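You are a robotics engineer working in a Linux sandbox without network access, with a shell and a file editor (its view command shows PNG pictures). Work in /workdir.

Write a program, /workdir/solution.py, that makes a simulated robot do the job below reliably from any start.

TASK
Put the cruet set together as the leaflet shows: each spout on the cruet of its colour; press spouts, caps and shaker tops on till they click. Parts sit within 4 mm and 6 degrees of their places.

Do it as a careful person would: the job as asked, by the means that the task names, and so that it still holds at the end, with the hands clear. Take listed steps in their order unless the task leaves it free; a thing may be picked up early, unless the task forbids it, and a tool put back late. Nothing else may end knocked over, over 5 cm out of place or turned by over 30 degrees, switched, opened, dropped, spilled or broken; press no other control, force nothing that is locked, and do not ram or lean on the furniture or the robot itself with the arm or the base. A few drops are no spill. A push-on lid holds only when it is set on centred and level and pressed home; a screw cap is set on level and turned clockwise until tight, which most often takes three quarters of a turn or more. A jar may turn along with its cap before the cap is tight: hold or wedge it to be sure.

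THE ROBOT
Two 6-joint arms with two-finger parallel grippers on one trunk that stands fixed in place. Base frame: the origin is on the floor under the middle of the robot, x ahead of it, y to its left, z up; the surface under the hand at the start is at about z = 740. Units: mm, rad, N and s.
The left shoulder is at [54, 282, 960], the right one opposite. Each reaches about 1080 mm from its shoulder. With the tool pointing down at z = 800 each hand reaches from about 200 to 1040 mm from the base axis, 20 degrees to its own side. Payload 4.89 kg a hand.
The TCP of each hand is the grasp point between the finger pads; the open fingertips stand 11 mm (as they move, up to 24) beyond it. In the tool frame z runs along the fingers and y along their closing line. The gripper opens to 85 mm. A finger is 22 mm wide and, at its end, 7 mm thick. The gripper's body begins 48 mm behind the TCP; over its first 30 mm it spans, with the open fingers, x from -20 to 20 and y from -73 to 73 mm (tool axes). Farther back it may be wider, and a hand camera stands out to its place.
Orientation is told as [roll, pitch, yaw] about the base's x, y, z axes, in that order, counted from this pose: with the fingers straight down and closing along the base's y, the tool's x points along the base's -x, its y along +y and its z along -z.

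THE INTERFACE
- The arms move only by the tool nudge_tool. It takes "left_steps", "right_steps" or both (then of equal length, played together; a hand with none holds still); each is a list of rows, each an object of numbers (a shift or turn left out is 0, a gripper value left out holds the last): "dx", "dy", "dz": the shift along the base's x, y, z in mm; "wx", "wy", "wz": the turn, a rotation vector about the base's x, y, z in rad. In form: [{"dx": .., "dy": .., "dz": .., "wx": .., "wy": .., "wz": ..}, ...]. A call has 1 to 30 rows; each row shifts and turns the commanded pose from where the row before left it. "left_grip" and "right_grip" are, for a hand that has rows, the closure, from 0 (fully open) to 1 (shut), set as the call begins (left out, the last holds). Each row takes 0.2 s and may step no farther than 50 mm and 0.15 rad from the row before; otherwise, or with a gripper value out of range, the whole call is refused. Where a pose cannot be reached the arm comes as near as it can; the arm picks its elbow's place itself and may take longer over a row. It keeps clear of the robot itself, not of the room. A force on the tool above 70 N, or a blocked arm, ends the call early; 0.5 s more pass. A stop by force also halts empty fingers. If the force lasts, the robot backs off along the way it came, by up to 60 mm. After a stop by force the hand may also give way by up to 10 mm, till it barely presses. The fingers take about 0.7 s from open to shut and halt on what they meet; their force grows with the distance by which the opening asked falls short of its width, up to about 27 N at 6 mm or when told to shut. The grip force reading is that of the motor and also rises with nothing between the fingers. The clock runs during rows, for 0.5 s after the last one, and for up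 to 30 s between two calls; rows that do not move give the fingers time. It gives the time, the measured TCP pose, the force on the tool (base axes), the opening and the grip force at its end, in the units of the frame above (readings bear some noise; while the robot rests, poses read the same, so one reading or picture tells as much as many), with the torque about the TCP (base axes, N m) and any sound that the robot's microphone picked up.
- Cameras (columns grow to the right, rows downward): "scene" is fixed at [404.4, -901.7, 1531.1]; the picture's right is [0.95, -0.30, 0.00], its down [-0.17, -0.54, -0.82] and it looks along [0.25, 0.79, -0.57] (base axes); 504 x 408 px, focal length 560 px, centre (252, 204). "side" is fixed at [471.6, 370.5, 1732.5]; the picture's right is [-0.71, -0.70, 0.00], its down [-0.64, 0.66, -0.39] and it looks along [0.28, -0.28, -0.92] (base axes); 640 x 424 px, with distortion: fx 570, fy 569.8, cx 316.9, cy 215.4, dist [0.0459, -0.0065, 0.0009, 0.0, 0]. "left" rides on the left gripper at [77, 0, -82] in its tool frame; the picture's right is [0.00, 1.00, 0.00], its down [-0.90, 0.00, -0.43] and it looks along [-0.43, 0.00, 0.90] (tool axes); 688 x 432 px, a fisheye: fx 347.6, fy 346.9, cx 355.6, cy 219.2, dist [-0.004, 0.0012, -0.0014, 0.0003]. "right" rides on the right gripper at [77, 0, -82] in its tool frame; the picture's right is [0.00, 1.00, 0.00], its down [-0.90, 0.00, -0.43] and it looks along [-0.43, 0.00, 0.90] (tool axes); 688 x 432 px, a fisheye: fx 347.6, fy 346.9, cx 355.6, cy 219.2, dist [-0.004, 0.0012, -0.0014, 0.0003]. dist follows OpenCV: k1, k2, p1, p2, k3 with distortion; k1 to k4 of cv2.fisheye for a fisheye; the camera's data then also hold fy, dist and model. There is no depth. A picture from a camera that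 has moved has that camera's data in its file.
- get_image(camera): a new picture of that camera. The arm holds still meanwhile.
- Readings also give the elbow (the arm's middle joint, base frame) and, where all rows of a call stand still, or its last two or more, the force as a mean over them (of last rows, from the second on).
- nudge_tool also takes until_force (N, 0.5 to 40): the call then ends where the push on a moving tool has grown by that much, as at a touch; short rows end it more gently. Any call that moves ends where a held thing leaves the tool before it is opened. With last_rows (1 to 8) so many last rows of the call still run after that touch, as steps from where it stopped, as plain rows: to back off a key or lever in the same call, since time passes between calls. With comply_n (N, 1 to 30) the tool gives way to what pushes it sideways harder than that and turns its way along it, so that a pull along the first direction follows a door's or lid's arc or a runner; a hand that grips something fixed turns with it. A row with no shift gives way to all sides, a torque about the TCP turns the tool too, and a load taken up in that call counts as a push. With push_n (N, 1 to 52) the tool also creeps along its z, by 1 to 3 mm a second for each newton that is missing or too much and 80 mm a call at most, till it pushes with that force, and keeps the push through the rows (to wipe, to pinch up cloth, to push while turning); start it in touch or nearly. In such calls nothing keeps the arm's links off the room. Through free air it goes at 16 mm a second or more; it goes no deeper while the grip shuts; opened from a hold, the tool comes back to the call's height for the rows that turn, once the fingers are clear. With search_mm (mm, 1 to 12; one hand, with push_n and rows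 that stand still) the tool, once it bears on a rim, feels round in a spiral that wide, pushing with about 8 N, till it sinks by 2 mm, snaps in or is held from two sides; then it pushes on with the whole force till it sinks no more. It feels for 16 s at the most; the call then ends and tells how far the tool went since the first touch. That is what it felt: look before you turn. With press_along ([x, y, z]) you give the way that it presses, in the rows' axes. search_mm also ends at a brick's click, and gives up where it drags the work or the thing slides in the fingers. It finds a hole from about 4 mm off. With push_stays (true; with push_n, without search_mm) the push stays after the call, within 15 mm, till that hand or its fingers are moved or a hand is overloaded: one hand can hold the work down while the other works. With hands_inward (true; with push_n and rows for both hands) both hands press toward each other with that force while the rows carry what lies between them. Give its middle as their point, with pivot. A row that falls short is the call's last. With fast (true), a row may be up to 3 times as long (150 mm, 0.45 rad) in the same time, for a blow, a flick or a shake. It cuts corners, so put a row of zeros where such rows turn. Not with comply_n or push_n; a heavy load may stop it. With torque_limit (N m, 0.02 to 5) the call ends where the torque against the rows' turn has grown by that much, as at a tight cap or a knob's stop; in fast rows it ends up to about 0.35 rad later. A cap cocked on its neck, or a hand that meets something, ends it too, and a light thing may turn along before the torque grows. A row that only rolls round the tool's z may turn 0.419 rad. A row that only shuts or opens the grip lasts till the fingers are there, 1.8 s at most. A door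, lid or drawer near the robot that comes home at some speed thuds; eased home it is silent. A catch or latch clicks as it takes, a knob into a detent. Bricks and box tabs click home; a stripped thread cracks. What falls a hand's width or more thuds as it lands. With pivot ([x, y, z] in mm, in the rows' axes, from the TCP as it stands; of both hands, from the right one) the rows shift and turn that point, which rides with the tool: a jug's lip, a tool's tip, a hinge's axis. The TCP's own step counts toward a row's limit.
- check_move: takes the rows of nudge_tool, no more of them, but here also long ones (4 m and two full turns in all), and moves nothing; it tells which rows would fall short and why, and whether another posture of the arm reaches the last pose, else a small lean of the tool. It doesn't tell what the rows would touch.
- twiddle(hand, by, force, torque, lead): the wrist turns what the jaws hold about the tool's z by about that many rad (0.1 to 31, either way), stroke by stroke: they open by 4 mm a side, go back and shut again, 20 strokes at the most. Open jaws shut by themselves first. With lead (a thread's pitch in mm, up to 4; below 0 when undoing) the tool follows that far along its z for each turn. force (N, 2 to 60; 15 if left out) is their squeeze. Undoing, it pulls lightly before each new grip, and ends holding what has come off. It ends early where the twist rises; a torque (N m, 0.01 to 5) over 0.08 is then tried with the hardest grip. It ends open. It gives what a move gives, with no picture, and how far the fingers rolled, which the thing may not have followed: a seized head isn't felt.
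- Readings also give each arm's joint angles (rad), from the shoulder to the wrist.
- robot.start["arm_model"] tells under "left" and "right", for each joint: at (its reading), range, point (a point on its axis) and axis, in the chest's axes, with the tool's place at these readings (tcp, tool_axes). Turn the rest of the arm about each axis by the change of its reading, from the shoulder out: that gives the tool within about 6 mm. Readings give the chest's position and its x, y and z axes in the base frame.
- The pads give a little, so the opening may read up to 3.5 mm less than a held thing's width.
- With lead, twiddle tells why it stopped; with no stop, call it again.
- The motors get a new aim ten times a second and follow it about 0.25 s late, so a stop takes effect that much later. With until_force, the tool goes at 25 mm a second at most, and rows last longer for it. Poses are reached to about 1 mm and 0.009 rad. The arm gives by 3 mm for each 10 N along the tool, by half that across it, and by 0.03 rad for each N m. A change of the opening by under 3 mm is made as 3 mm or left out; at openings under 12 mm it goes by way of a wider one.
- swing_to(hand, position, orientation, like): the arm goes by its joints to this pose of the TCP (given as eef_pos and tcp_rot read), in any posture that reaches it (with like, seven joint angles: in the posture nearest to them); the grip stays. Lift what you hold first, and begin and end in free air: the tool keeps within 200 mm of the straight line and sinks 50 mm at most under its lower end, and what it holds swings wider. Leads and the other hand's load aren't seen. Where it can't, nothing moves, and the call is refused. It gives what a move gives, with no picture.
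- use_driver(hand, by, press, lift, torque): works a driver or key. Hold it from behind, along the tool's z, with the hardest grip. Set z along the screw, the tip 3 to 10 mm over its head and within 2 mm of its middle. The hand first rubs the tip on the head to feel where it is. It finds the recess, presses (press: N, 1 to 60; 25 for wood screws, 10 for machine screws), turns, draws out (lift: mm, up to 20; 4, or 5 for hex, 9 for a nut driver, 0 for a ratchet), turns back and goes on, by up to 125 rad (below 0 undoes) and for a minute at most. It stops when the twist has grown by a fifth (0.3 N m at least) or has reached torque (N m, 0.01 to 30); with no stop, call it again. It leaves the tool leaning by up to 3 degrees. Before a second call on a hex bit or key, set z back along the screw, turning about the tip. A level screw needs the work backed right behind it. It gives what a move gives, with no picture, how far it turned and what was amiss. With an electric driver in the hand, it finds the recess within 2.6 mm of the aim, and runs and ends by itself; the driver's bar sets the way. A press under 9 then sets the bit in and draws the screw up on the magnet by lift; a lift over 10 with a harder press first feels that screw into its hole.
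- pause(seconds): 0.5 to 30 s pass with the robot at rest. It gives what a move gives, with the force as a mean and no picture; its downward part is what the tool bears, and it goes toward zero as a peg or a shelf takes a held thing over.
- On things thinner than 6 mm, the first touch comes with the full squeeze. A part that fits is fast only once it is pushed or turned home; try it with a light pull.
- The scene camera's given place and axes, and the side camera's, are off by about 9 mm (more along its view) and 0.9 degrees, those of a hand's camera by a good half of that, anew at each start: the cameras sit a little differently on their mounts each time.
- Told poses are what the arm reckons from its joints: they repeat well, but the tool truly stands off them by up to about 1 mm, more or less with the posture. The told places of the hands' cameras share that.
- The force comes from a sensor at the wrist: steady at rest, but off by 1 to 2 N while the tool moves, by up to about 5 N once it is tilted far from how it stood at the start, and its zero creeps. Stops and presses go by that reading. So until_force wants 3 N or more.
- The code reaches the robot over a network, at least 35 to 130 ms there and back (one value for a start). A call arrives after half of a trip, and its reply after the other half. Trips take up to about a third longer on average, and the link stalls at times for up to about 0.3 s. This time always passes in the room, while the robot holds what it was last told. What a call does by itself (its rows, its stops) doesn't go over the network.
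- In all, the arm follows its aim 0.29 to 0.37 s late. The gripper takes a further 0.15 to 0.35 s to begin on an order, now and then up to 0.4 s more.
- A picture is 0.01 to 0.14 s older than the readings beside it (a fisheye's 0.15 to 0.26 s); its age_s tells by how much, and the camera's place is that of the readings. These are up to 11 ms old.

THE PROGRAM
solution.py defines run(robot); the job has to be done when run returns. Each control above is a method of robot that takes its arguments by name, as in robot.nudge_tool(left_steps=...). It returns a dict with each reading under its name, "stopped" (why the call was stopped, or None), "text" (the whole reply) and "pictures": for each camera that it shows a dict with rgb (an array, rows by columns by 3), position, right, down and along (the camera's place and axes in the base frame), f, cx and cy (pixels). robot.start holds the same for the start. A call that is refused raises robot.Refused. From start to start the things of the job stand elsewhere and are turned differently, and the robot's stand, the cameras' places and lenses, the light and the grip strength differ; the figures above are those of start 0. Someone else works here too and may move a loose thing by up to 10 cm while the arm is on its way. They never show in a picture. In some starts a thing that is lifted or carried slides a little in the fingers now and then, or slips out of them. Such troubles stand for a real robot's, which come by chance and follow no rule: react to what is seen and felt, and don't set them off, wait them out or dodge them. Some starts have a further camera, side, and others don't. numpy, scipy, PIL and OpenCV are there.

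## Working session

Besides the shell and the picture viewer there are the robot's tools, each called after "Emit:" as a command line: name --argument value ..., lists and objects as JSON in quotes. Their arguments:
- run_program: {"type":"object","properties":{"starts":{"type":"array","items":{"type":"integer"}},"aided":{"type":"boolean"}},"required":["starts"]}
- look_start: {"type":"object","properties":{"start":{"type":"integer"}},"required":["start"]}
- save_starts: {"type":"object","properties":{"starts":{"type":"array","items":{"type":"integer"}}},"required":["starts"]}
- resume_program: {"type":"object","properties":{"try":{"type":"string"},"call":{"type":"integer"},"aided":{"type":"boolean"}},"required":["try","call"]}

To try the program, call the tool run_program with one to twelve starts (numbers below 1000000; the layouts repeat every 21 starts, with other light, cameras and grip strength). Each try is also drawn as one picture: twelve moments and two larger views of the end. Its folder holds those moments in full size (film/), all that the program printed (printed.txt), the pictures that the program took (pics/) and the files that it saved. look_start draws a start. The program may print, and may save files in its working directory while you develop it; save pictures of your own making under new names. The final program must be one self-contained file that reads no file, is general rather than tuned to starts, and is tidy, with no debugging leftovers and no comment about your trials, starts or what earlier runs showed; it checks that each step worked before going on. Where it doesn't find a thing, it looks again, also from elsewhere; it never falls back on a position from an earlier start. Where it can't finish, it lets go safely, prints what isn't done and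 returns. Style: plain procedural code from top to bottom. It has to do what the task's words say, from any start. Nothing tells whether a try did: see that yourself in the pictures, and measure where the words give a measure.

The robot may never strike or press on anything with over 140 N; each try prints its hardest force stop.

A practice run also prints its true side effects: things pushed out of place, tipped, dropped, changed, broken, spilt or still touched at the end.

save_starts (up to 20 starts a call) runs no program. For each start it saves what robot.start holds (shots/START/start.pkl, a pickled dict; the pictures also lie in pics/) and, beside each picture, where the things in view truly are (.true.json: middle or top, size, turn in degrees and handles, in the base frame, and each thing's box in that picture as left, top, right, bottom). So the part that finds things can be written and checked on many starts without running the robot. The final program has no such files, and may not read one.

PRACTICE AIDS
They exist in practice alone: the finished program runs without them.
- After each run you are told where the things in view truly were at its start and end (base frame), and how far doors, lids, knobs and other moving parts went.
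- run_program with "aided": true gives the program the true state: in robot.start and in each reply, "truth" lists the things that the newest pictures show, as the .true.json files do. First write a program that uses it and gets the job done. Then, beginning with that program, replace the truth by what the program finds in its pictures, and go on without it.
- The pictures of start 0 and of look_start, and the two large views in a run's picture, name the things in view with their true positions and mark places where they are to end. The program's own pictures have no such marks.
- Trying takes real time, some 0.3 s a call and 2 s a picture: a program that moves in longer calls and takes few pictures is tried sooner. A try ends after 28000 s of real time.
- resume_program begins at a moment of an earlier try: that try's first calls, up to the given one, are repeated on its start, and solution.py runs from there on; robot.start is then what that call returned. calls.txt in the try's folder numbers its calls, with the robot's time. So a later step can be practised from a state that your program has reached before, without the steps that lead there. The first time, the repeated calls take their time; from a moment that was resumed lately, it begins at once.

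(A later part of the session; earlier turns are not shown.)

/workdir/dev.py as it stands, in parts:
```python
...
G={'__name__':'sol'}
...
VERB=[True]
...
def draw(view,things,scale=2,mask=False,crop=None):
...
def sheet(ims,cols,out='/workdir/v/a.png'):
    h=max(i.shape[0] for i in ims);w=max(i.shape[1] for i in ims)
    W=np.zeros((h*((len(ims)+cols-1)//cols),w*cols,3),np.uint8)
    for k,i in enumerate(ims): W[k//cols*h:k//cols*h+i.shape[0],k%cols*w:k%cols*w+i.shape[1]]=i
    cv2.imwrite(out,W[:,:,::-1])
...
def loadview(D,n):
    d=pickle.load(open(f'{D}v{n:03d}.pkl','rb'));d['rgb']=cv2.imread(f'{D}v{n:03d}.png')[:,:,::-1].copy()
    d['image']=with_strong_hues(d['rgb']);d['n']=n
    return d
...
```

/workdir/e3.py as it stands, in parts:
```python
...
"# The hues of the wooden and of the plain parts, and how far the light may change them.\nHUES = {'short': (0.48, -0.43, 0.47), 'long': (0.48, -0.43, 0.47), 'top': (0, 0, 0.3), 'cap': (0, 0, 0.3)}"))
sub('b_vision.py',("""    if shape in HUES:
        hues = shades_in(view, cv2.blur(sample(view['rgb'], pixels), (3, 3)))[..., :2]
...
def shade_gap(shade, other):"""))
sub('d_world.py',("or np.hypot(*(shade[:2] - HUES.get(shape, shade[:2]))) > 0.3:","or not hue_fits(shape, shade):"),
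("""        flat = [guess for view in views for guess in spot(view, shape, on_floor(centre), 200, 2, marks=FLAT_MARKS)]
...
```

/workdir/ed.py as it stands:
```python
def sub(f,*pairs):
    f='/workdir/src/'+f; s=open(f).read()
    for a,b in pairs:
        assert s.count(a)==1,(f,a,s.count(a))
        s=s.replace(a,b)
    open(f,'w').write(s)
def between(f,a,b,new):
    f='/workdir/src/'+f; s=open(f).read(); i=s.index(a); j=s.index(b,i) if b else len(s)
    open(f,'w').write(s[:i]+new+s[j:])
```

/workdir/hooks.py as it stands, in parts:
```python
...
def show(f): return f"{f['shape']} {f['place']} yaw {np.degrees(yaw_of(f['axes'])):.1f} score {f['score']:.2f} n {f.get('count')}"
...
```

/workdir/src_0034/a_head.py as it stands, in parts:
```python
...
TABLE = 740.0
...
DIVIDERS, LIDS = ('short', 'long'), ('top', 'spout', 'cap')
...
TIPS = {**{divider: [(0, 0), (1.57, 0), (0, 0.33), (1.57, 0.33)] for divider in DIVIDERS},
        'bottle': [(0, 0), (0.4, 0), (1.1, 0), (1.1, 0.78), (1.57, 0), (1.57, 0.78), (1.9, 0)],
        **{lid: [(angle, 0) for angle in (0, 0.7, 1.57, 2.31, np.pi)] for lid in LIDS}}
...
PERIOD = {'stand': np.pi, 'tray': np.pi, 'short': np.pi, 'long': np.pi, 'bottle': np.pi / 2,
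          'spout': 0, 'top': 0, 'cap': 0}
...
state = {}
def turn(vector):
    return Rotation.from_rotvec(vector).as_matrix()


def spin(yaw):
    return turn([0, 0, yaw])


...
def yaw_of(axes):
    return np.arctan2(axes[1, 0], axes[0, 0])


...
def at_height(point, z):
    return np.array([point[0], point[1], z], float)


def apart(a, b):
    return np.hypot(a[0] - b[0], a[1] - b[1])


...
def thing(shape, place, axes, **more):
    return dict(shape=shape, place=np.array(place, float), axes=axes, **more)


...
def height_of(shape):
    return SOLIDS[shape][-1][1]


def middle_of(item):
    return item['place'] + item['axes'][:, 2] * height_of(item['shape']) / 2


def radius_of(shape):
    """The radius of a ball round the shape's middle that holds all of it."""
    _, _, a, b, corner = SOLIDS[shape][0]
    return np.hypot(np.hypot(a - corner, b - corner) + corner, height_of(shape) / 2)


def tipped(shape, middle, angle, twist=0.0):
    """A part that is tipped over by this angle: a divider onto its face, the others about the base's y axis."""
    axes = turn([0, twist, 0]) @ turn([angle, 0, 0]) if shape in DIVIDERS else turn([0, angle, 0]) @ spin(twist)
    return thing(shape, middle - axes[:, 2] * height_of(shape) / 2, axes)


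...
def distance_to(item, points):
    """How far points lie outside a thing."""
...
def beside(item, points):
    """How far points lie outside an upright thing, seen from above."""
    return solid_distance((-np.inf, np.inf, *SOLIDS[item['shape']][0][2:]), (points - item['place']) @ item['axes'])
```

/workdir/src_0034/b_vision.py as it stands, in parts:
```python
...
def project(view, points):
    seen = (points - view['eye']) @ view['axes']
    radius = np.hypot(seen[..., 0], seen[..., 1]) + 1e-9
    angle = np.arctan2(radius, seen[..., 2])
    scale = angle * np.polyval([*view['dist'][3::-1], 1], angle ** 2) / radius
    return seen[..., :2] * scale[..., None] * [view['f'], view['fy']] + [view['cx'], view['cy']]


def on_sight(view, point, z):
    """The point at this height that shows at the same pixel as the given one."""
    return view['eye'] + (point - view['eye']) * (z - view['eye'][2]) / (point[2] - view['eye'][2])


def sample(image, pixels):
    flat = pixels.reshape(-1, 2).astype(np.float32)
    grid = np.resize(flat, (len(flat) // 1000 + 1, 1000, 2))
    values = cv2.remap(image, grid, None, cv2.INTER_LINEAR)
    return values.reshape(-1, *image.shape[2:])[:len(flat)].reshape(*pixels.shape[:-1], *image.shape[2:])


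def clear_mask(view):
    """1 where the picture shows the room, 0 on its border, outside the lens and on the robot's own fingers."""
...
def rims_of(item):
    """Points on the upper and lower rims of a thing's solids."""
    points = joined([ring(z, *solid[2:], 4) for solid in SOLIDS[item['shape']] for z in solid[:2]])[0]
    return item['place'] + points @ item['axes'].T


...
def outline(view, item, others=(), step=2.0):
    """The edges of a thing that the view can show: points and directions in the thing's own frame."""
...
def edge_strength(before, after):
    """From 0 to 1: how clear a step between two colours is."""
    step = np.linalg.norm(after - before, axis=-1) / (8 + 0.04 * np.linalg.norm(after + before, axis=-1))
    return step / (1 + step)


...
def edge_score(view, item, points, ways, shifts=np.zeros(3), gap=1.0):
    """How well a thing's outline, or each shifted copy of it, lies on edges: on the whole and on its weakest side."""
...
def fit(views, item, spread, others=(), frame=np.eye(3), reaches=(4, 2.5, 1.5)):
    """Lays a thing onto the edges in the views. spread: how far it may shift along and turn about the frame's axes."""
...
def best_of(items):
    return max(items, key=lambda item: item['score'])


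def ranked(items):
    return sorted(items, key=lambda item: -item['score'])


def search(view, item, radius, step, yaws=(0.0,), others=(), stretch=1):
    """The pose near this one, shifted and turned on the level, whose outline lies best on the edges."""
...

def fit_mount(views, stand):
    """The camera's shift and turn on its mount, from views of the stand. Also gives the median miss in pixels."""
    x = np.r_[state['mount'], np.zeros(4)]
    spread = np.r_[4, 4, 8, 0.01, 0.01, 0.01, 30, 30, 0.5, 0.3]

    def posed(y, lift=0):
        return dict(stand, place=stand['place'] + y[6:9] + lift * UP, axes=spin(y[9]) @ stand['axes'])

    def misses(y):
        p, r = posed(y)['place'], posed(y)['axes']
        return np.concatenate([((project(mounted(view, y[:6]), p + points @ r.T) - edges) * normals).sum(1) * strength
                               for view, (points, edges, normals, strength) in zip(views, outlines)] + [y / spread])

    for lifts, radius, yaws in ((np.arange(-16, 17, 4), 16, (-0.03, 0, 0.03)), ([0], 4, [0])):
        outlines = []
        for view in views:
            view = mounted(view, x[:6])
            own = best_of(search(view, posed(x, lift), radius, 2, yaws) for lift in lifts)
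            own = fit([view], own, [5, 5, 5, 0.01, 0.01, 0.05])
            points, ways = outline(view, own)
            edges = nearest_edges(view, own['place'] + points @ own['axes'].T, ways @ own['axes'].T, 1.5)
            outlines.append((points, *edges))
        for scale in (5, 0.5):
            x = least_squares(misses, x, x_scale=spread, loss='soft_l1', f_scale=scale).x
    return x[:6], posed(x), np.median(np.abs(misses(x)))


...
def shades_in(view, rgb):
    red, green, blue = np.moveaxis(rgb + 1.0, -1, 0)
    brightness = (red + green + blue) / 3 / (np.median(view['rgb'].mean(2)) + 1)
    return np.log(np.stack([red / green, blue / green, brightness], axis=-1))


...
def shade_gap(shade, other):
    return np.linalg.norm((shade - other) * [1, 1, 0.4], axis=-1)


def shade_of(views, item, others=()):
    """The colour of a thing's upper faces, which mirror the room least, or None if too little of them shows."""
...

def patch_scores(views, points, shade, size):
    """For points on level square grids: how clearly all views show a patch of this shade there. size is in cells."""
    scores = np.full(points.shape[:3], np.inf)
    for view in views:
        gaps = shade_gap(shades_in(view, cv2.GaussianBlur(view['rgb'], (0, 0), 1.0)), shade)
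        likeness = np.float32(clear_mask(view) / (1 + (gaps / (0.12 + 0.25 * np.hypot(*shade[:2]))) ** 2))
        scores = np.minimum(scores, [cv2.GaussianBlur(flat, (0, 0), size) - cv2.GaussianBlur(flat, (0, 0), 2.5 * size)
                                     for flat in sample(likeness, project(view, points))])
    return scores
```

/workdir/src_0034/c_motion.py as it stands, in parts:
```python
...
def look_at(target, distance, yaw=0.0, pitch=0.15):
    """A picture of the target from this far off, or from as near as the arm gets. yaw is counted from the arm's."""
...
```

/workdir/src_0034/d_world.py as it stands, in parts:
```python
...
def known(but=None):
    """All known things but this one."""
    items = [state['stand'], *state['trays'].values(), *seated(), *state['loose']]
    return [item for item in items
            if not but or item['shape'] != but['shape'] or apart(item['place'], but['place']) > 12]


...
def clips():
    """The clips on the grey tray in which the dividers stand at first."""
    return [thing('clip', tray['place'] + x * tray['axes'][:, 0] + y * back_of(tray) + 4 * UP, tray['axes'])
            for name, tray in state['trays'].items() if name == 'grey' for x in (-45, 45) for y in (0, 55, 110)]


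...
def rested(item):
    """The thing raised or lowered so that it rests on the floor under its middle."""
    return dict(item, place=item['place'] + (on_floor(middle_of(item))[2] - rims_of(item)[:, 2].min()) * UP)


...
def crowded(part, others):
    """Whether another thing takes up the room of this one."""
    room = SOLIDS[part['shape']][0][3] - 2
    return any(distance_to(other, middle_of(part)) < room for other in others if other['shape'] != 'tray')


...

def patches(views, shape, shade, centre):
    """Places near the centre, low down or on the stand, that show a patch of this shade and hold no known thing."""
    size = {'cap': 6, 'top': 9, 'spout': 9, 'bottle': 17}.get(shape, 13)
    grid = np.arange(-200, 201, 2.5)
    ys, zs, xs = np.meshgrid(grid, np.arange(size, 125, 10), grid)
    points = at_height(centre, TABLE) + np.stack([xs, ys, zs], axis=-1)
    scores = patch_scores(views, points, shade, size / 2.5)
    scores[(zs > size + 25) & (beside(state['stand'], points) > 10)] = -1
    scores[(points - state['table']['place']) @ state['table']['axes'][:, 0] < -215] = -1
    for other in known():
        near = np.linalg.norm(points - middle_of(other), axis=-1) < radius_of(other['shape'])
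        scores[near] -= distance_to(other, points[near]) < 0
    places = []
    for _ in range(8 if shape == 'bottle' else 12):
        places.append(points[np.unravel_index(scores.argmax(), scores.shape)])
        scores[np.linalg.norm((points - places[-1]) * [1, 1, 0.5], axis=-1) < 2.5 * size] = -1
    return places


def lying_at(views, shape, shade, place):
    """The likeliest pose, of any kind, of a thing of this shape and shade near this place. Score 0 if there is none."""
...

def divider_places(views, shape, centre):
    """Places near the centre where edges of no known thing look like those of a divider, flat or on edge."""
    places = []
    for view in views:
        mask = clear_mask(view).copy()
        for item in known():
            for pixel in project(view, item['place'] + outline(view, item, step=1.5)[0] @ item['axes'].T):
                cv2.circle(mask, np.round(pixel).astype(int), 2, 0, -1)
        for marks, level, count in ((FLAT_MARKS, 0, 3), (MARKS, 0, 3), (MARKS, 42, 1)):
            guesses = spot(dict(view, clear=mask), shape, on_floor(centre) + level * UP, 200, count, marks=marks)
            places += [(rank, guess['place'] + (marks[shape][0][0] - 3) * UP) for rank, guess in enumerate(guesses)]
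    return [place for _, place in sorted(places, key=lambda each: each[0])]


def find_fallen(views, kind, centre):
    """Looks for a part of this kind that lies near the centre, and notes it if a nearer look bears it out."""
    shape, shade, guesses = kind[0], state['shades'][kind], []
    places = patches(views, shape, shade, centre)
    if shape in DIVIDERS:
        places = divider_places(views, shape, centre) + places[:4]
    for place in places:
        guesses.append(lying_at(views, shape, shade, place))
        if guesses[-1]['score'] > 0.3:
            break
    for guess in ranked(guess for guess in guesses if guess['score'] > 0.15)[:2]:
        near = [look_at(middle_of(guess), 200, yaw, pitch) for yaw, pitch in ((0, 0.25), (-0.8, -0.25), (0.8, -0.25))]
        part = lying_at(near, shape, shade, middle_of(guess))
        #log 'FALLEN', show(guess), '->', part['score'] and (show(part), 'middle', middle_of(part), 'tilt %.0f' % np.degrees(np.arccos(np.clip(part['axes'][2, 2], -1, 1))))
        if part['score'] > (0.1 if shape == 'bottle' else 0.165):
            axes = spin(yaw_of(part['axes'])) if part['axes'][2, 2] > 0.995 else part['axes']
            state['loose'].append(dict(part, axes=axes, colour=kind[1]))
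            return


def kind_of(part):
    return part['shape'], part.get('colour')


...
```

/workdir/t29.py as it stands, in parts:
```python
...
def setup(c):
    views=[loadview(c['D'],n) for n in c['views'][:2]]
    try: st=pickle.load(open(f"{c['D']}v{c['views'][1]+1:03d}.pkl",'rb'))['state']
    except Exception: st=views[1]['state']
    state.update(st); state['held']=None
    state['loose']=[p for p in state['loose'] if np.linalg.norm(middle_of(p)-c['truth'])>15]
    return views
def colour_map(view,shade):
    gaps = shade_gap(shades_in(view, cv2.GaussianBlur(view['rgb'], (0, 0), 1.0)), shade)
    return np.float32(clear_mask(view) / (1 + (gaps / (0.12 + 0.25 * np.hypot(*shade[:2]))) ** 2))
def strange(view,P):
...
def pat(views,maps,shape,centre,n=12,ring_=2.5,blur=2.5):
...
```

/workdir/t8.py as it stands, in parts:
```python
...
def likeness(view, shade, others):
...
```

```bash
cd /workdir; cat > t30.py <<'E'
from t29 import *
VERB[0]=True
c=[c for c in cases if '107' in c['D'] and c['colour']=='brown'][0]
views=setup(c); shade=state['shades']['bottle','brown']
pl=patches(views,'bottle',shade,c['place'])[0]; print(pl,shade)
t=time.time(); lying_at(views,'bottle',shade,pl); print(time.time()-t)
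VERB[0]=False
res=[]
for tw in np.arange(0,np.pi/2,0.2):
  for yaw in np.arange(0,2*np.pi,0.15):
    g=tipped('bottle',c['truth'],np.radians(77),tw); g=dict(g,place=c['truth']+spin(yaw)@(g['place']-c['truth']),axes=spin(yaw)@g['axes'])
    s=np.mean([edge_score(v,g,*outline(v,g,known(),step=3),gap=2) for v in views]); res.append((s,tw,yaw,g))
res.sort(key=lambda r:-r[0]); best=[]
for s,tw,yaw,g in res[:5]:
    f=fit(views,g,[5,5,5,.15,.15,.15],known(),reaches=(6,4,2.5,1.5)); print(round(s,2),round(tw,2),round(yaw,2),G['show'](f),middle_of(f),shade_of(views,f,known()),[round(edge_score(v,f,*outline(v,f,known())),2) for v in views]); best.append(f)
sheet([draw(v,[best_of(best)],4,crop=(c['truth'],60)) for v in views],2)
E
python3 t30.py
```

```text
[ 728.8  -180.16  767.  ] [ 0.4  -0.17 -0.49]
  fallen? bottle [ 716.42 -216.29  757.06] yaw -110.6 score 0.03 n 488 tilt 109 [ 0.34 -0.18 -0.33] False
  fallen? bottle [ 723.75 -209.18  772.02] yaw -75.2 score 0.11 n 401 tilt 113 [ 0.34 -0.2  -0.38] False
  fallen? bottle [ 721.01 -169.36  741.23] yaw 82.5 score 0.06 n 503 tilt 5 [ 0.36 -0.22 -0.36] True
  fallen? bottle [ 726.73 -149.34  755.01] yaw -127.2 score 0.11 n 468 tilt 67 [ 0.34 -0.23 -0.37] False
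  fallen? bottle [ 724.11 -136.81  760.19] yaw -114.2 score 0.07 n 468 tilt 65 [ 0.31 -0.25 -0.44] True
6.434770584106445
0.19 1.4 4.65 bottle [ 726.04 -148.1   766.21] yaw -9.9 score 0.22 n 494 [ 720.45 -190.68  775.79] [ 0.34 -0.22 -0.37] [np.float32(0.23), np.float32(0.22)]
0.19 1.4 4.5 bottle [ 726.2  -148.2   765.95] yaw -10.3 score 0.22 n 498 [ 720.33 -190.73  775.59] [ 0.33 -0.22 -0.37] [np.float32(0.23), np.float32(0.22)]
0.16 1.2 4.5 bottle [ 726.19 -148.25  765.83] yaw -10.2 score 0.23 n 503 [ 720.44 -190.79  775.48] [ 0.33 -0.23 -0.37] [np.float32(0.23), np.float32(0.22)]
0.16 0.0 4.65 bottle [ 724.59 -148.23  765.45] yaw -128.9 score 0.20 n 475 [ 719.85 -190.89  775.12] [ 0.33 -0.23 -0.37] [np.float32(0.23), np.float32(0.23)]
0.14 1.0 4.5 bottle [ 727.96 -148.18  767.98] yaw -12.1 score 0.15 n 503 [ 721.2  -190.81  776.48] [ 0.34 -0.22 -0.36] [np.float32(0.2), np.float32(0.15)]
```

View /workdir/v/a.png

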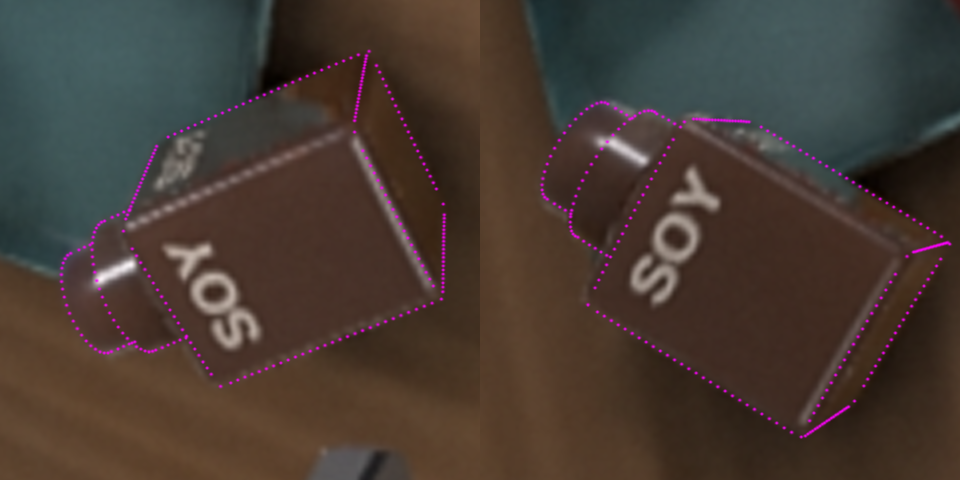

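```bash
cd /workdir; cat > t31.py <<'E'
from t29 import *
from multiprocessing import Pool
def polish(views,part,others,rounds=3):
    size=radius_of(part['shape'])
    for _ in range(rounds):
        middle=middle_of(part); tries=[]
        for way in np.vstack([np.eye(3),-np.eye(3)]):
            for change in (np.r_[0.35*way,0,0,0],np.r_[0,0,0,0.22*size*way]):
                axes=part['axes']@turn(change[:3])
                g=dict(part,axes=axes,place=middle+part['axes']@change[3:]-axes[:,2]*height_of(part['shape'])/2)
                tries.append(fit(views,g,[5,5,5,.15,.15,.15],others,reaches=(9,6,4)))
        best=best_of(fit(views,g,[5,5,5,.15,.15,.15],others) for g in ranked(tries)[:3])
        if best['score']<part['score']+0.01: break
        part=best
    return part
def coarse(views, shape, place):
    others, guesses = known(), []
    size, by_stand = radius_of(shape), beside(state['stand'], place) < 30
    step = np.clip(size / 9, 1.5, 4)
    for tip in TIPS[shape]:
        leaning = tip[1] if shape in DIVIDERS else np.sin(tip[0]) > 0.1
        span = 2 * np.pi if leaning else PERIOD[shape]
        low = middle_of(rested(tipped(shape, place, *tip)))[2]
        for z in [low] + [place[2]] * bool(by_stand and place[2] > low + 15):
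            level = shape != 'bottle' and z == low and not tip[1]
            for view in views[:1 if shape in DIVIDERS else 2]:
                guess = dict(tipped(shape, on_sight(view, place, z), *tip), level=level)
                guesses.append(search(view, guess, 0.4 * size + 5, step, np.arange(0, span + 0.01, 1.6 * step / size), others))
    out=[]
    for guess in ranked(guesses)[:5]:
        spread = [5, 5, 1, 0.02, 0.02, 0.15] if guess['level'] else [5, 5, 5, 0.15, 0.15, 0.15]
        for reaches in ((9, 6), (6, 4), (4, 2.5, 1.5)): guess = fit(views, guess, spread, others, reaches=reaches)
        out.append(guess)
    return ranked(out)
def desc(p,c): return '%.2f d%3.0f t%3.0f'%(p['score'],np.linalg.norm(middle_of(p)-c['truth']),np.degrees(np.arccos(np.clip(p['axes'][2,2],-1,1))))
def job(c):
    views=setup(c); shape=c['shape']; shade=state['shades'].get((shape,c['colour']))
    if shade is None: return ''
    pls=pat(views,[colour_map(v,shade) for v in views],shape,c['place'],6)+pat(views,[strange(v,2) for v in views],shape,c['place'],4,blur=1.7)
    pl=min(pls,key=lambda p:np.linalg.norm(p-c['truth'])); wrong=[p for p in pls if apart(p,c['truth'])>70][0]
    s=f"{c['D'].split('/')[3]} {c['colour']} {shape} t{c['tilt']}: "
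    sets=[('far',views,pl),('wrong',views,wrong)] if np.linalg.norm(pl-c['truth'])<45 else []
    near=[loadview(c['D'],n) for n in c['views'][2:5]]
    if near and np.linalg.norm(project(near[0],c['truth'])-[355,250])<110: sets.append(('near',near,c['truth']+[4,-4,0]))
    for name,vs,p in sets:
        t=time.time(); g=coarse(vs,shape,p); t1=time.time(); h=best_of(polish(vs,x,known()) for x in g[:2])
        s+=f" {name} {desc(g[0],c)} -> {desc(h,c)} ({t1-t:.0f}+{time.time()-t1:.0f}s)"
    return s
if __name__=='__main__':
  cnt={}; C=[]
  for c in cases:
    key=(c['D'],c['shape'],tuple(np.round(c['truth']/15))); cnt[key]=cnt.get(key,0)+1
    if cnt[key]<=2 and c['shape'] not in DIVIDERS and not('107' in c['D'] and c['colour']=='black') and c['tilt']>10: C.append(c)
  with Pool(2) as P:
    for s in P.imap(job,C): print(s,flush=True)
E
export OMP_NUM_THREADS=1; time timeout 570 python3 t31.py | sed 's/_start/_/; s/None //'
```

```text
022_35 white bottle t102:  far 0.30 d  5 t100 -> 0.30 d  4 t100 (7+1s) wrong 0.08 d280 t 87 -> 0.08 d280 t 87 (7+0s) near 0.32 d  2 t101 -> 0.32 d  2 t101 (7+1s)
022_35 white bottle t90:  far 0.29 d  2 t 91 -> 0.29 d  2 t 91 (6+0s) wrong 0.04 d240 t 57 -> 0.09 d248 t 58 (6+1s) near 0.35 d  2 t 89 -> 0.35 d  2 t 89 (7+1s)
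022_35 blue spout t133:  far 0.27 d  3 t131 -> 0.33 d  3 t132 (1+1s) wrong 0.15 d110 t132 -> 0.21 d116 t147 (2+1s)
022_35 cap t90: 
022_35 cap t90: 
022_44 white bottle t75:  far 0.26 d  1 t 72 -> 0.26 d  1 t 72 (7+1s) wrong 0.10 d151 t 89 -> 0.14 d172 t 83 (6+1s) near 0.32 d  1 t 74 -> 0.32 d  1 t 74 (7+1s)
022_44 brown bottle t90:  far 0.28 d  1 t 90 -> 0.28 d  1 t 90 (8+1s) wrong 0.32 d121 t101 -> 0.35 d119 t101 (6+1s) near 0.19 d  1 t 90 -> 0.19 d  1 t 90 (8+1s)
022_44 brown bottle t90:  far 0.25 d  1 t 90 -> 0.27 d  1 t 90 (7+1s) wrong 0.02 d176 t 84 -> 0.04 d130 t 64 (5+1s) near 0.23 d  2 t 92 -> 0.23 d  2 t 92 (7+1s)
022_44 brown spout t101:  far 0.13 d  7 t179 -> 0.18 d 14 t158 (2+1s) wrong 0.01 d109 t 90 -> 0.22 d105 t 67 (1+1s)
022_44 brown spout t101:  far 0.14 d  3 t177 -> 0.19 d 18 t160 (1+1s) wrong 0.06 d187 t 48 -> 0.09 d194 t 51 (1+1s)
023_35 top t89:  far 0.28 d  1 t 89 -> 0.28 d  1 t 89 (1+0s) wrong 0.12 d224 t 51 -> 0.12 d224 t 51 (1+0s) near 0.25 d  0 t 89 -> 0.25 d  0 t 89 (1+0s)
023_35 cap t88:  far 0.25 d  3 t 37 -> 0.25 d  3 t 37 (1+0s) wrong 0.37 d216 t 13 -> 0.48 d220 t147 (1+1s) near 0.27 d  1 t 89 -> 0.27 d  1 t 89 (1+0s)
023_44 blue spout t90:  far 0.20 d 18 t137 -> 0.20 d 19 t138 (1+1s) wrong 0.49 d125 t 90 -> 0.49 d125 t 90 (2+0s) near 0.23 d  1 t 89 -> 0.23 d  1 t 89 (1+1s)
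023_44 red spout t131:  far 0.17 d  8 t177 -> 0.32 d  2 t131 (1+1s) wrong 0.56 d 66 t 90 -> 0.56 d 66 t 90 (2+1s) near 0.31 d  0 t131 -> 0.38 d  0 t131 (2+1s)
023_44 red spout t132:  far 0.32 d  7 t179 -> 0.34 d  7 t176 (1+1s) wrong 0.17 d110 t 86 -> 0.22 d107 t 20 (3+1s) near 0.43 d  0 t132 -> 0.47 d  0 t132 (2+1s)
023_44 cap t90:  far 0.27 d  2 t 87 -> 0.33 d  4 t 85 (1+1s) wrong 0.23 d110 t 89 -> 0.35 d111 t 47 (1+0s) near 0.24 d  0 t 90 -> 0.27 d  0 t 90 (1+1s)
035_106 brown bottle t52:  far 0.29 d  1 t 54 -> 0.29 d  1 t 54 (7+1s) wrong 0.05 d184 t 63 -> 0.11 d210 t 54 (9+1s) near 0.25 d  1 t 54 -> 0.25 d  1 t 54 (8+2s)
035_107 brown bottle t77:  far 0.11 d  4 t 67 -> 0.23 d  2 t 80 (6+1s) wrong 0.05 d161 t100 -> 0.09 d157 t 68 (7+2s)
035_107 brown bottle t77:  far 0.13 d  5 t 65 -> 0.22 d  1 t 80 (7+1s) wrong 0.03 d233 t 83 -> 0.08 d228 t 63 (13+1s)
035_108 brown bottle t50:  far 0.15 d 11 t 99 -> 0.15 d 11 t 99 (7+1s) wrong 0.08 d296 t 61 -> 0.11 d293 t 55 (5+1s) near 0.04 d 16 t 22 -> 0.27 d  0 t 50 (7+2s)
035_108 cap t90:  far 0.37 d  1 t 91 -> 0.40 d  3 t 89 (1+0s) wrong 0.07 d 85 t 91 -> 0.26 d 82 t127 (1+0s) near 0.23 d  0 t 90 -> 0.24 d  0 t 91 (1+1s)
035_109 brown bottle t55:  far 0.26 d  2 t 54 -> 0.30 d  2 t 54 (7+1s) wrong 0.04 d151 t103 -> 0.07 d117 t 91 (6+1s) near 0.01 d 39 t113 -> 0.07 d 25 t116 (8+1s)
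035_109 brown bottle t55:  far 0.05 d 27 t115 -> 0.19 d 23 t133 (7+1s) wrong 0.01 d209 t 12 -> 0.07 d213 t 40 (8+1s)
035_110 cap t90:  far 0.30 d  4 t 35 -> 0.30 d  4 t 35 (1+0s) wrong 0.00 d129 t  0 -> 0.00 d129 t  0 (0+0s) near 0.21 d  0 t 90 -> 0.21 d  0 t 90 (1+0s)
035_110 cap t89:  far 0.29 d  4 t 39 -> 0.32 d  7 t 40 (1+1s) wrong 0.19 d252 t 90 -> 0.45 d253 t 78 (1+1s) near 0.23 d  0 t 89 -> 0.23 d  0 t 89 (1+1s)
035_110 cap t89:  far 0.22 d  4 t 39 -> 0.22 d  4 t 39 (1+0s) wrong 0.00 d148 t132 -> 0.00 d148 t132 (0+0s) near 0.18 d  1 t  2 -> 0.22 d  3 t 38 (1+1s)
real	2m42.896s
user	5m20.276s
sys	0m1.247s
```

```bash
cd /workdir; python3 - <<'E'
from ed import *
between('b_vision.py','def patch_scores(','','''def likeness(view, shade):
    """For each pixel: how like this shade it is."""
    gaps = shade_gap(shades_in(view, cv2.GaussianBlur(view['rgb'], (0, 0), 1.0)), shade)
    return np.float32(clear_mask(view) / (1 + (gaps / (0.12 + 0.25 * np.hypot(*shade[:2]))) ** 2))


def strange_edges(view, items):
    """For each pixel: how clear an edge it shows that belongs to none of these things."""
    mask = clear_mask(view).copy()
    for item in items:
        pixels = np.round(project(view, rims_of(item))).astype(np.int32)
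        for piece in pixels[:, None] if item['shape'] == 'tray' else [pixels]:
            cv2.fillConvexPoly(mask, cv2.convexHull(piece), 0)
    steps = [edge_strength(np.roll(view['image'], 1, axis), np.roll(view['image'], -1, axis)) for axis in (0, 1)]
    return np.float32(cv2.erode(mask, np.ones((9, 9), np.uint8)) * np.maximum(*steps) ** 2)


def patch_scores(views, maps, points, size):
    """For points on level square grids: how clearly the maps of all views show a patch there. size is in cells."""
    return np.min([[cv2.GaussianBlur(flat, (0, 0), size) - cv2.GaussianBlur(flat, (0, 0), 2.5 * size)
                    for flat in sample(values, project(view, points))] for view, values in zip(views, maps)], axis=0)
''')
sub('b_vision.py',('''def fit_mount(''','''def refined(views, item, others):
    """The best fit that is reached from this one by steps of turning and shifting it."""
    spread, shape = [5, 5, 5, 0.15, 0.15, 0.15], item['shape']
    for _ in range(3):
        guesses = []
        for change in np.vstack([np.eye(6), -np.eye(6)]):
            middle = middle_of(item) + 0.22 * radius_of(shape) * item['axes'] @ change[:3]
            axes = item['axes'] @ turn(0.35 * change[3:])
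            guess = dict(item, place=middle - axes[:, 2] * height_of(shape) / 2, axes=axes)
            guesses.append(fit(views, guess, spread, others, reaches=(9, 6, 4)))
        best = best_of(fit(views, guess, spread, others) for guess in ranked(guesses)[:3])
        if best['score'] < item['score'] + 0.01:
            break
        item = best
    return item


def fit_mount('''))
between('d_world.py','def patches(','def divider_places','''def patches(views, maps, shape, centre, count):
    """Places near the centre, low down or on the stand, that stand out in these maps and hold no known thing."""
    size = {'cap': 6, 'top': 9, 'spout': 9, 'bottle': 17}.get(shape, 13)
    grid = np.arange(-200, 201, 2.5)
    ys, zs, xs = np.meshgrid(grid, np.arange(size, 125, 10), grid)
    points = at_height(centre, TABLE) + np.stack([xs, ys, zs], axis=-1)
    scores = patch_scores(views, maps, points, size / 2.2)
    scores[(zs > size + 25) & (beside(state['stand'], points) > 10)] = -1
    scores[(points - state['table']['place']) @ state['table']['axes'][:, 0] < -215] = -1
    for other in known():
        near = np.linalg.norm(points - middle_of(other), axis=-1) < radius_of(other['shape'])
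        scores[near] -= distance_to(other, points[near]) < 0
    places = []
    for _ in range(count):
        places.append(points[np.unravel_index(scores.argmax(), scores.shape)])
        scores[np.linalg.norm((points - places[-1]) * [1, 1, 0.5], axis=-1) < 2.5 * size] = -1
    return places


def tumbled(views, shape, place):
    """Rough poses, tipped over in various ways, of a thing of this shape near this place. The likeliest come first."""
    size, by_stand = radius_of(shape), beside(state['stand'], place) < 30
    step, others, guesses = np.clip(size / 9, 1.5, 4), known(), []
    for tip in TIPS[shape]:
        leaning = tip[1] if shape in DIVIDERS else np.sin(tip[0]) > 0.1
        yaws = np.arange(0, (2 * np.pi if leaning else PERIOD[shape]) + 0.01, 1.6 * step / size)
        low = middle_of(rested(tipped(shape, place, *tip)))[2]
        for z in [low] + [place[2]] * bool(by_stand and place[2] > low + 15):
            level = shape != 'bottle' and z == low and not tip[1]
            for view in views[:1 if shape in DIVIDERS else 2]:
                guess = dict(tipped(shape, on_sight(view, place, z), *tip), level=level)
                guesses.append(search(view, guess, 0.4 * size + 5, step, yaws, others))
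    return ranked(guesses)


def lying_at(views, shape, shade, place, hints=()):
    """The likeliest pose, of any kind, of a thing of this shape and shade near this place. Score 0 if there is none."""
    others, guesses, fits = known(), [*tumbled(views, shape, place)[:5], *hints], []
    for guess in guesses + [dict(guess, level=False) for guess in guesses if guess['level'] and shape in DIVIDERS]:
        spread = [5, 5, 1, 0.02, 0.02, 0.15] if guess['level'] else [5, 5, 5, 0.15, 0.15, 0.15]
        for reaches in ((9, 6), (6, 4), (4, 2.5, 1.5)):
            if shape in DIVIDERS:
                guess = search(views[0], guess, 1, 1, (0, np.pi), others, stretch=40)
            guess = fit(views, guess, spread, others, reaches=reaches)
        fits.append(guess)
    if shape in ('bottle', 'spout'):
        fits += [refined(views, guess, others) for guess in ranked(fits)[:2]]
    for guess in ranked(fits):
        seen, rims = shade_of(views, guess, others), rims_of(guess)
        alike = seen is not None and shade_gap(seen, shade) < 0.25 + 0.25 * np.hypot(*shade[:2])
        free = (all(distance_to(other, rims).min() > -4 for other in others) and rims[:, 2].min() > TABLE - 4
                and beside(state['easel'], rims).min() > -60
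                and not crowded(guess, [other for other in others if other['shape'] == shape or shape in DIVIDERS]))
        #log '  fallen?', show(guess), 'tilt %.0f' % np.degrees(np.arccos(np.clip(guess['axes'][2, 2], -1, 1))), seen, free
        if alike and free:
            return dict(guess, shade=shade)
    return dict(score=0.0)


''')
between('d_world.py','def find_fallen(','def kind_of','''def fallen_guesses(views, shape, shade, centre):
    """The two likeliest poses of a part that lies near the centre, from patches of its shade and from strange edges."""
    places, guesses = patches(views, [likeness(view, shade) for view in views], shape, centre, 8), []
    if shape in DIVIDERS:
        places = divider_places(views, shape, centre) + places[:4]
    else:
        places[2:2] = patches(views, [strange_edges(view, known() + clips()) for view in views], shape, centre, 4)
    for place in places:
        guesses.append(lying_at(views, shape, shade, place))
        if guesses[-1]['score'] > 0.3:
            break
    guesses = ranked(guess for guess in guesses if guess['score'] > 0.15)
    return guesses[:1] + [guess for guess in guesses if apart(middle_of(guess), middle_of(guesses[0])) > 15][:1]


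def find_fallen(views, kind, centre):
    """Looks for a part of this kind that lies near the centre, and notes it if a nearer look bears it out."""
    shape, shade = kind[0], state['shades'][kind]
    for guess in fallen_guesses(views, shape, shade, centre):
        near = [look_at(middle_of(guess), 200, yaw, pitch) for yaw, pitch in ((0, 0.25), (-0.8, -0.25), (0.8, -0.25))]
        part = lying_at(near, shape, shade, middle_of(guess), [guess])
        #log 'FALLEN', show(guess), '->', part['score'] and (show(part), 'middle', middle_of(part), 'tilt %.0f' % np.degrees(np.arccos(np.clip(part['axes'][2, 2], -1, 1))))
        if part['score'] > (0.13 if shape == 'bottle' else 0.165):
            axes = spin(yaw_of(part['axes'])) if part['axes'][2, 2] > 0.995 else part['axes']
            state['loose'].append(dict(part, axes=axes, colour=kind[1]))
            return


''')
E
awk 'length>120' src/*.py | grep -v '#log'
cat > t32.py <<'E'
from t29 import *
from multiprocessing import Pool
def desc(p,c): return '%.2f d%3.0f t%3.0f'%(p['score'],np.linalg.norm(middle_of(p)-c['truth']),np.degrees(np.arccos(np.clip(p['axes'][2,2],-1,1)))) if p['score'] else 'none'
def job(c):
    views=setup(c); shape=c['shape']; shade=state['shades'].get((shape,c['colour']))
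    if shade is None: return ''
    t=time.time(); gs=fallen_guesses(views,shape,shade,c['place'])
    s=f"{c['D'].split('/')[3]} {c['colour']} {shape} t{c['tilt']}: far "+' ; '.join(desc(g,c) for g in gs)+' (%.0fs)'%(time.time()-t)
    for k in range(c['found']):
        near=[loadview(c['D'],n) for n in c['views'][2+3*k:5+3*k]]
        # where the near views were aimed
        v=near[0]; aim=v['eye']+v['tool']@(200*np.array([-0.31,0,0.95]))
        ray=v['tool']@np.array([-0.31,0,0.95]); aim=v['eye']+ray*(c['truth'][2]-v['eye'][2])/ray[2]
        hints=[g for g in gs if apart(middle_of(g),aim)<30]
        s+=' | near '+desc(lying_at(near,shape,shade,middle_of(hints[0]) if hints else aim,hints[:1]),c)
    return s
if __name__=='__main__':
  cnt={}; C=[]
  for c in cases:
    key=(c['D'],c['shape'],tuple(np.round(c['truth']/15))); cnt[key]=cnt.get(key,0)+1
    if cnt[key]<=2 and c['shape'] in sys.argv[1:] and not('107' in c['D'] and c['colour']=='black') and c['tilt']>10: C.append(c)
  with Pool(2) as P:
    for s in P.imap(job,C): print(s,flush=True)
E
export OMP_NUM_THREADS=1; time timeout 570 python3 t32.py spout cap top bottle | sed 's/_start/_/; s/None //'
```

```text
022_35 white bottle t102: far 0.30 d  4 t101 (10s) | near 0.32 d  2 t101
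022_35 white bottle t90: far 0.29 d  2 t 91 (82s) | near 0.35 d  2 t 89
022_35 blue spout t133: far 0.20 d 33 t  2 (29s) | near 0.30 d 34 t  1
022_35 cap t90: far  (12s)
022_35 cap t90: far 0.16 d258 t 33 (14s) | near 0.07 d266 t 45
022_44 white bottle t75: far 0.26 d  1 t 72 ; 0.16 d 27 t108 (116s) | near 0.32 d  1 t 74
022_44 brown bottle t90: far 0.28 d  1 t 90 ; 0.19 d 27 t 92 (101s) | near 0.07 d 17 t 99
022_44 brown bottle t90: far 0.27 d  1 t 90 (94s) | near 0.04 d 23 t108 | near -0.00 d 22 t107
022_44 brown spout t101: far 0.20 d  3 t100 (27s)
022_44 brown spout t101: far  (25s)
023_35 top t89: far 0.28 d  1 t 89 (14s) | near 0.25 d  0 t 89
023_35 cap t88: far 0.26 d  3 t 36 ; 0.19 d358 t 41 (11s) | near 0.31 d  0 t 88
023_44 blue spout t90: far 0.18 d  3 t 88 (28s) | near 0.23 d  1 t 89
023_44 red spout t131: far 0.33 d  2 t131 (17s) | near 0.39 d  0 t131
023_44 red spout t132: far 0.31 d  7 t179 (3s) | near 0.46 d  0 t132
023_44 cap t90: far 0.31 d  2 t 92 (3s) | near 0.24 d  0 t 90
035_106 brown bottle t52: far 0.29 d  1 t 54 (101s) | near 0.25 d  1 t 54
035_107 brown bottle t77: far 0.24 d  2 t 80 (93s)
035_107 brown bottle t77: far 0.22 d  1 t 80 ; 0.16 d219 t 73 (96s)
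035_108 brown bottle t50: far 0.31 d  2 t 51 (8s) | near 0.27 d  0 t 50
035_108 cap t90: far 0.37 d  1 t 91 (1s) | near 0.23 d  0 t 91
real	9m30.012s
user	0m0.310s
sys	0m0.053s
```

```bash
cd /workdir; cat > t33.py <<'E'
from t29 import *
VERB[0]=True
c=[c for c in cases if '022_start44' in c['D'] and c['colour']=='brown' and c['shape']=='bottle'][0]
views=setup(c); shade=state['shades']['bottle','brown']; print(shade,c['truth'],c['found'])
near=[loadview(c['D'],n) for n in c['views'][2:5]]
p=lying_at(near,'bottle',shade,c['truth']+[3,3,0])
print([(o['shape'],o.get('colour'),o['place']) for o in known() if apart(o['place'],c['truth'])<110])
sheet([draw(v,[],2,crop=(c['truth'],90)) for v in near],3)
E
python3 t33.py; grep "^FALLEN bottle" runs/022_start44/log.txt | cut -c1-220
```

```text
[ 0.35 -0.21 -0.73] [ 704. -120.  763.] 1
  fallen? bottle [703.75 -76.11 763.07] yaw 177.4 score 0.19 n 707 tilt 90 [ 0.35 -0.31 -0.23] True
[('bottle', None, array([708.13, -13.62, 751.69])), ('top', None, array([710.08, -12.1 , 827.69])), ('bottle', 'red', array([ 615.77, -176.2 ,  743.69]))]
FALLEN bottle [656.42 -69.06 761.58] yaw -137.9 score 0.26 n 490 -> ('bottle [657.24 -68.99 762.58] yaw -135.5 score 0.32 n 750', 'middle', array([624.05, -95.29, 774.53]), 'tilt 74')
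FALLEN bottle [704.34 -76.26 761.63] yaw -172.9 score 0.28 n 469 -> ('bottle [703.76 -76.11 763.06] yaw 176.9 score 0.19 n 707', 'middle', array([ 703.05, -120.1 ,  763.04]), 'tilt 90')
FALLEN bottle [704.   -75.88 762.51] yaw 173.5 score 0.26 n 457 -> ('bottle [703.8  -76.17 763.29] yaw 163.3 score 0.21 n 682', 'middle', array([ 703.21, -120.17,  763.18]), 'tilt 90')
FALLEN bottle [704.   -75.89 762.48] yaw 174.1 score 0.26 n 457 -> ('bottle [703.71 -76.2  762.81] yaw -170.0 score 0.22 n 688', 'middle', array([ 703.25, -120.2 ,  762.9 ]), 'tilt 90')
```

View /workdir/v/a.png

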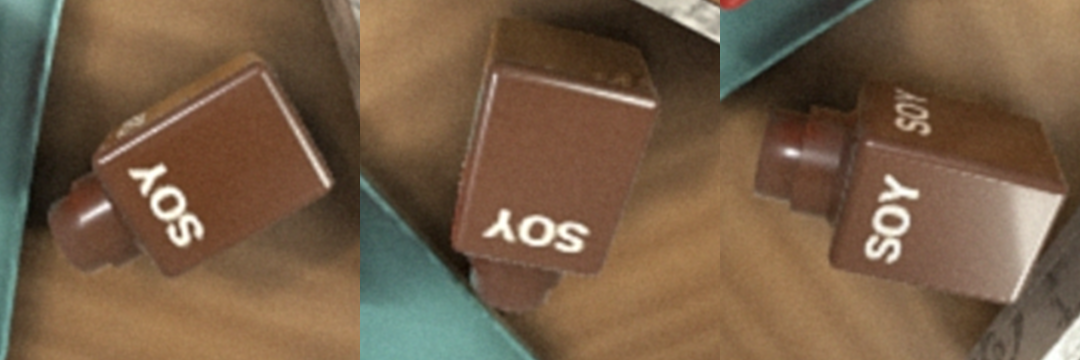

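```bash
cd /workdir; python3 - <<'E'
from ed import *
sub('d_world.py',("if guesses[-1]['score'] > 0.3:","if guesses[-1]['score'] > (0.2 if shape == 'bottle' else 0.3):"))
s=open('t32.py').read()
s=s.replace("hints=[g for g in gs if apart(middle_of(g),aim)<30]","hints=[g for g in gs if np.linalg.norm(project(v,middle_of(g))-[355,250])<110]")
s=s.replace("and c['tilt']>10:","and c['tilt']>10 and not(c['shape']!='bottle' and '/02' in c['D']) and not(c['colour']=='white'):")
open('t32.py','w').write(s)
E
export OMP_NUM_THREADS=1; time timeout 570 python3 t32.py cap bottle | sed 's/_start/_/; s/None //'
```

```text
022_44 brown bottle t90: far 0.28 d  1 t 90 (9s) | near 0.19 d  1 t 90
022_44 brown bottle t90: far 0.27 d  1 t 90 (9s) | near 0.23 d  1 t 92 | near 0.22 d  1 t 90
035_106 brown bottle t52: far 0.29 d  1 t 54 (8s) | near 0.25 d  1 t 54
035_107 brown bottle t77: far 0.24 d  2 t 80 (15s)
035_107 brown bottle t77: far 0.22 d  1 t 80 (7s)
035_108 brown bottle t50: far 0.31 d  2 t 51 (7s) | near 0.27 d  0 t 50
035_108 cap t90: far 0.37 d  1 t 91 (1s) | near 0.23 d  0 t 91
035_109 brown bottle t55: far 0.28 d  1 t 54 (8s) | near 0.30 d  1 t 55 | near 0.29 d  1 t 55
035_109 brown bottle t55: far 0.27 d  1 t 54 (8s)
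035_110 cap t90: far 0.30 d  1 t 90 (9s) | near 0.21 d  0 t 90
035_110 cap t89: far 0.26 d  1 t 89 (9s) | near 0.23 d  0 t 89
035_110 cap t89: far 0.21 d  2 t 89 (10s) | near 0.24 d  0 t 89
real	1m24.871s
user	2m45.290s
sys	0m0.635s
```

```bash
cd /workdir; awk '/^DROP/{c++} c>=5' runs/035_start110/log.txt | grep -A5 "^RESCUE" | grep -v "VIEW\|LOOSE\|TRAY\|fallen?" | sed 's/array//g; s/  */ /g' | cut -c1-200 | head -24; cat > t34.py <<'E'
from t29 import *
c=[c for c in cases if '035_start110' in c['D'] and c['shape']=='cap'][0]
views=setup(c); shade=state['shades']['cap',None]
near=[loadview(c['D'],n) for n in c['views'][2:5]]
p=lying_at(near,'cap',shade,c['truth']); print(middle_of(p),p['axes'][:,2],beside(state['trays']['grey'],middle_of(p)),beside(state['stand'],middle_of(p)))
sheet([draw(v,[p],3,crop=(c['truth'],70)) for v in near],3)
E
python3 t34.py
```

```text
RESCUE (([895.44, 262.55, 769.45]), ([0.37, 0.78, 2.51]), {'pitch': 0.83, 'width': 16.2, 'wide': 26.2, 'room': 3.25, 'cost': 8.87})
 #355 t=790.2 n=22 d=[ -1.2 28.3 -101.2] {'left_grip': 0.69} p=[895.5,262.8,802.6] F=[-3.4,-0.8,1.1] w=25.8 
 #356 t=792.1 n=5 d=[ 0. 0. -32.5] {'until_force': 7} p=[895.4,262.5,769.8] F=[-3.9,-1.1,1.0] w=25.8 
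 #357 t=793.6 n=1 d=[0. 0. 0.] {'left_grip': 1.0} p=[895.4,262.5,769.7] F=[-4.3,-1.7,0.9] w=0.0 
 #358 t=795.1 n=1 d=[0. 0. 0.] {'left_grip': 0.69} p=[895.4,262.6,769.7] F=[-4.1,-1.5,0.6] w=25.8 
 #359 t=796.6 n=4 d=[ 0. 0. 30.] p=[895.7,262.8,799.5] F=[-3.4,-1.7,-0.6] w=25.8 
--
RESCUE (([893.97, 257.82, 769.52]), ([0.37, 0.78, 2.68]), {'pitch': -0.60, 'width': 16.2, 'wide': 26.2, 'room': -1.33, 'cost': 9.66})
 #383 t=875.2 n=23 d=[ -5.9 28.5 -101.9] {'left_grip': 0.69} p=[894.4,257.8,801.5] F=[-4.7,-0.6,0.9] w=27.0 
 #384 t=877.2 n=5 d=[ 0. 0. -32.1] {'until_force': 7} p=[894.3,258.1,770.0] F=[-3.9,-0.6,0.3] w=27.0 
 #385 t=878.7 n=1 d=[0. 0. 0.] {'left_grip': 1.0} p=[894.3,258.1,769.9] F=[-3.9,-0.8,0.0] w=0.0 
 #386 t=880.2 n=1 d=[0. 0. 0.] {'left_grip': 0.69} p=[894.3,258.1,769.9] F=[-3.8,-0.8,0.4] w=25.8 
 #387 t=881.7 n=4 d=[ 0. 0. 30.] p=[894.3,258.2,799.3] F=[-4.0,-0.9,0.3] w=25.8 
--
RESCUE (([913.53, 250.82, 772.36]), ([-0.59, -0.47, -0.3 ]), {'pitch': -0.53, 'width': 16.2, 'wide': 26.2, 'room': -1.47, 'cost': 19.43})
 #406 t=957.0 n=22 d=[ 2.3 19.9 58.4] {'left_grip': 0.0} p=[911.6,242.4,962.2] F=[-0.1,0.2,-0.2] w=85.1 
 #408 t=960.0 n=11 d=[-66.5 -10.6 -4.7] {'left_grip': 0.0} p=[844.8,232.7,957.8] F=[0.5,-0.1,0.1] w=85.1 
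--
RESCUE (([914.02, 251.11, 772.35]), ([-0.6 , -0.47, -0.32]), {'pitch': -0.53, 'width': 16.2, 'wide': 26.2, 'room': -1.34, 'cost': 19.16})
 #416 t=987.2 n=10 d=[-7.1 12.5 58.4] {'left_grip': 0.0} p=[904.1,235.2,961.6] F=[0.3,-0.3,0.0] w=85.1 
 #418 t=990.2 n=11 d=[-18. 42.7 -4.5] {'left_grip': 0.0} p=[886.1,278.3,957.0] F=[0.0,-0.4,1.2] w=85.1 
--
RESCUE (([913.41, 250.81, 772.35]), ([0.6 , 0.47, 2.84]), {'pitch': 0.53, 'width': 16.2, 'wide': 26.2, 'room': -1.55, 'cost': 19.62})
 #426 t=1016.8 n=14 d=[-4.9 18.2 58.3] {'left_grip': 0.0} p=[905.3,240.2,961.6] F=[0.4,-0.8,-0.2] w=85.1 
[904.62 241.85 748.45] [-0.   -0.01  1.  ] 64.22500246381696 18.912753647450614
```

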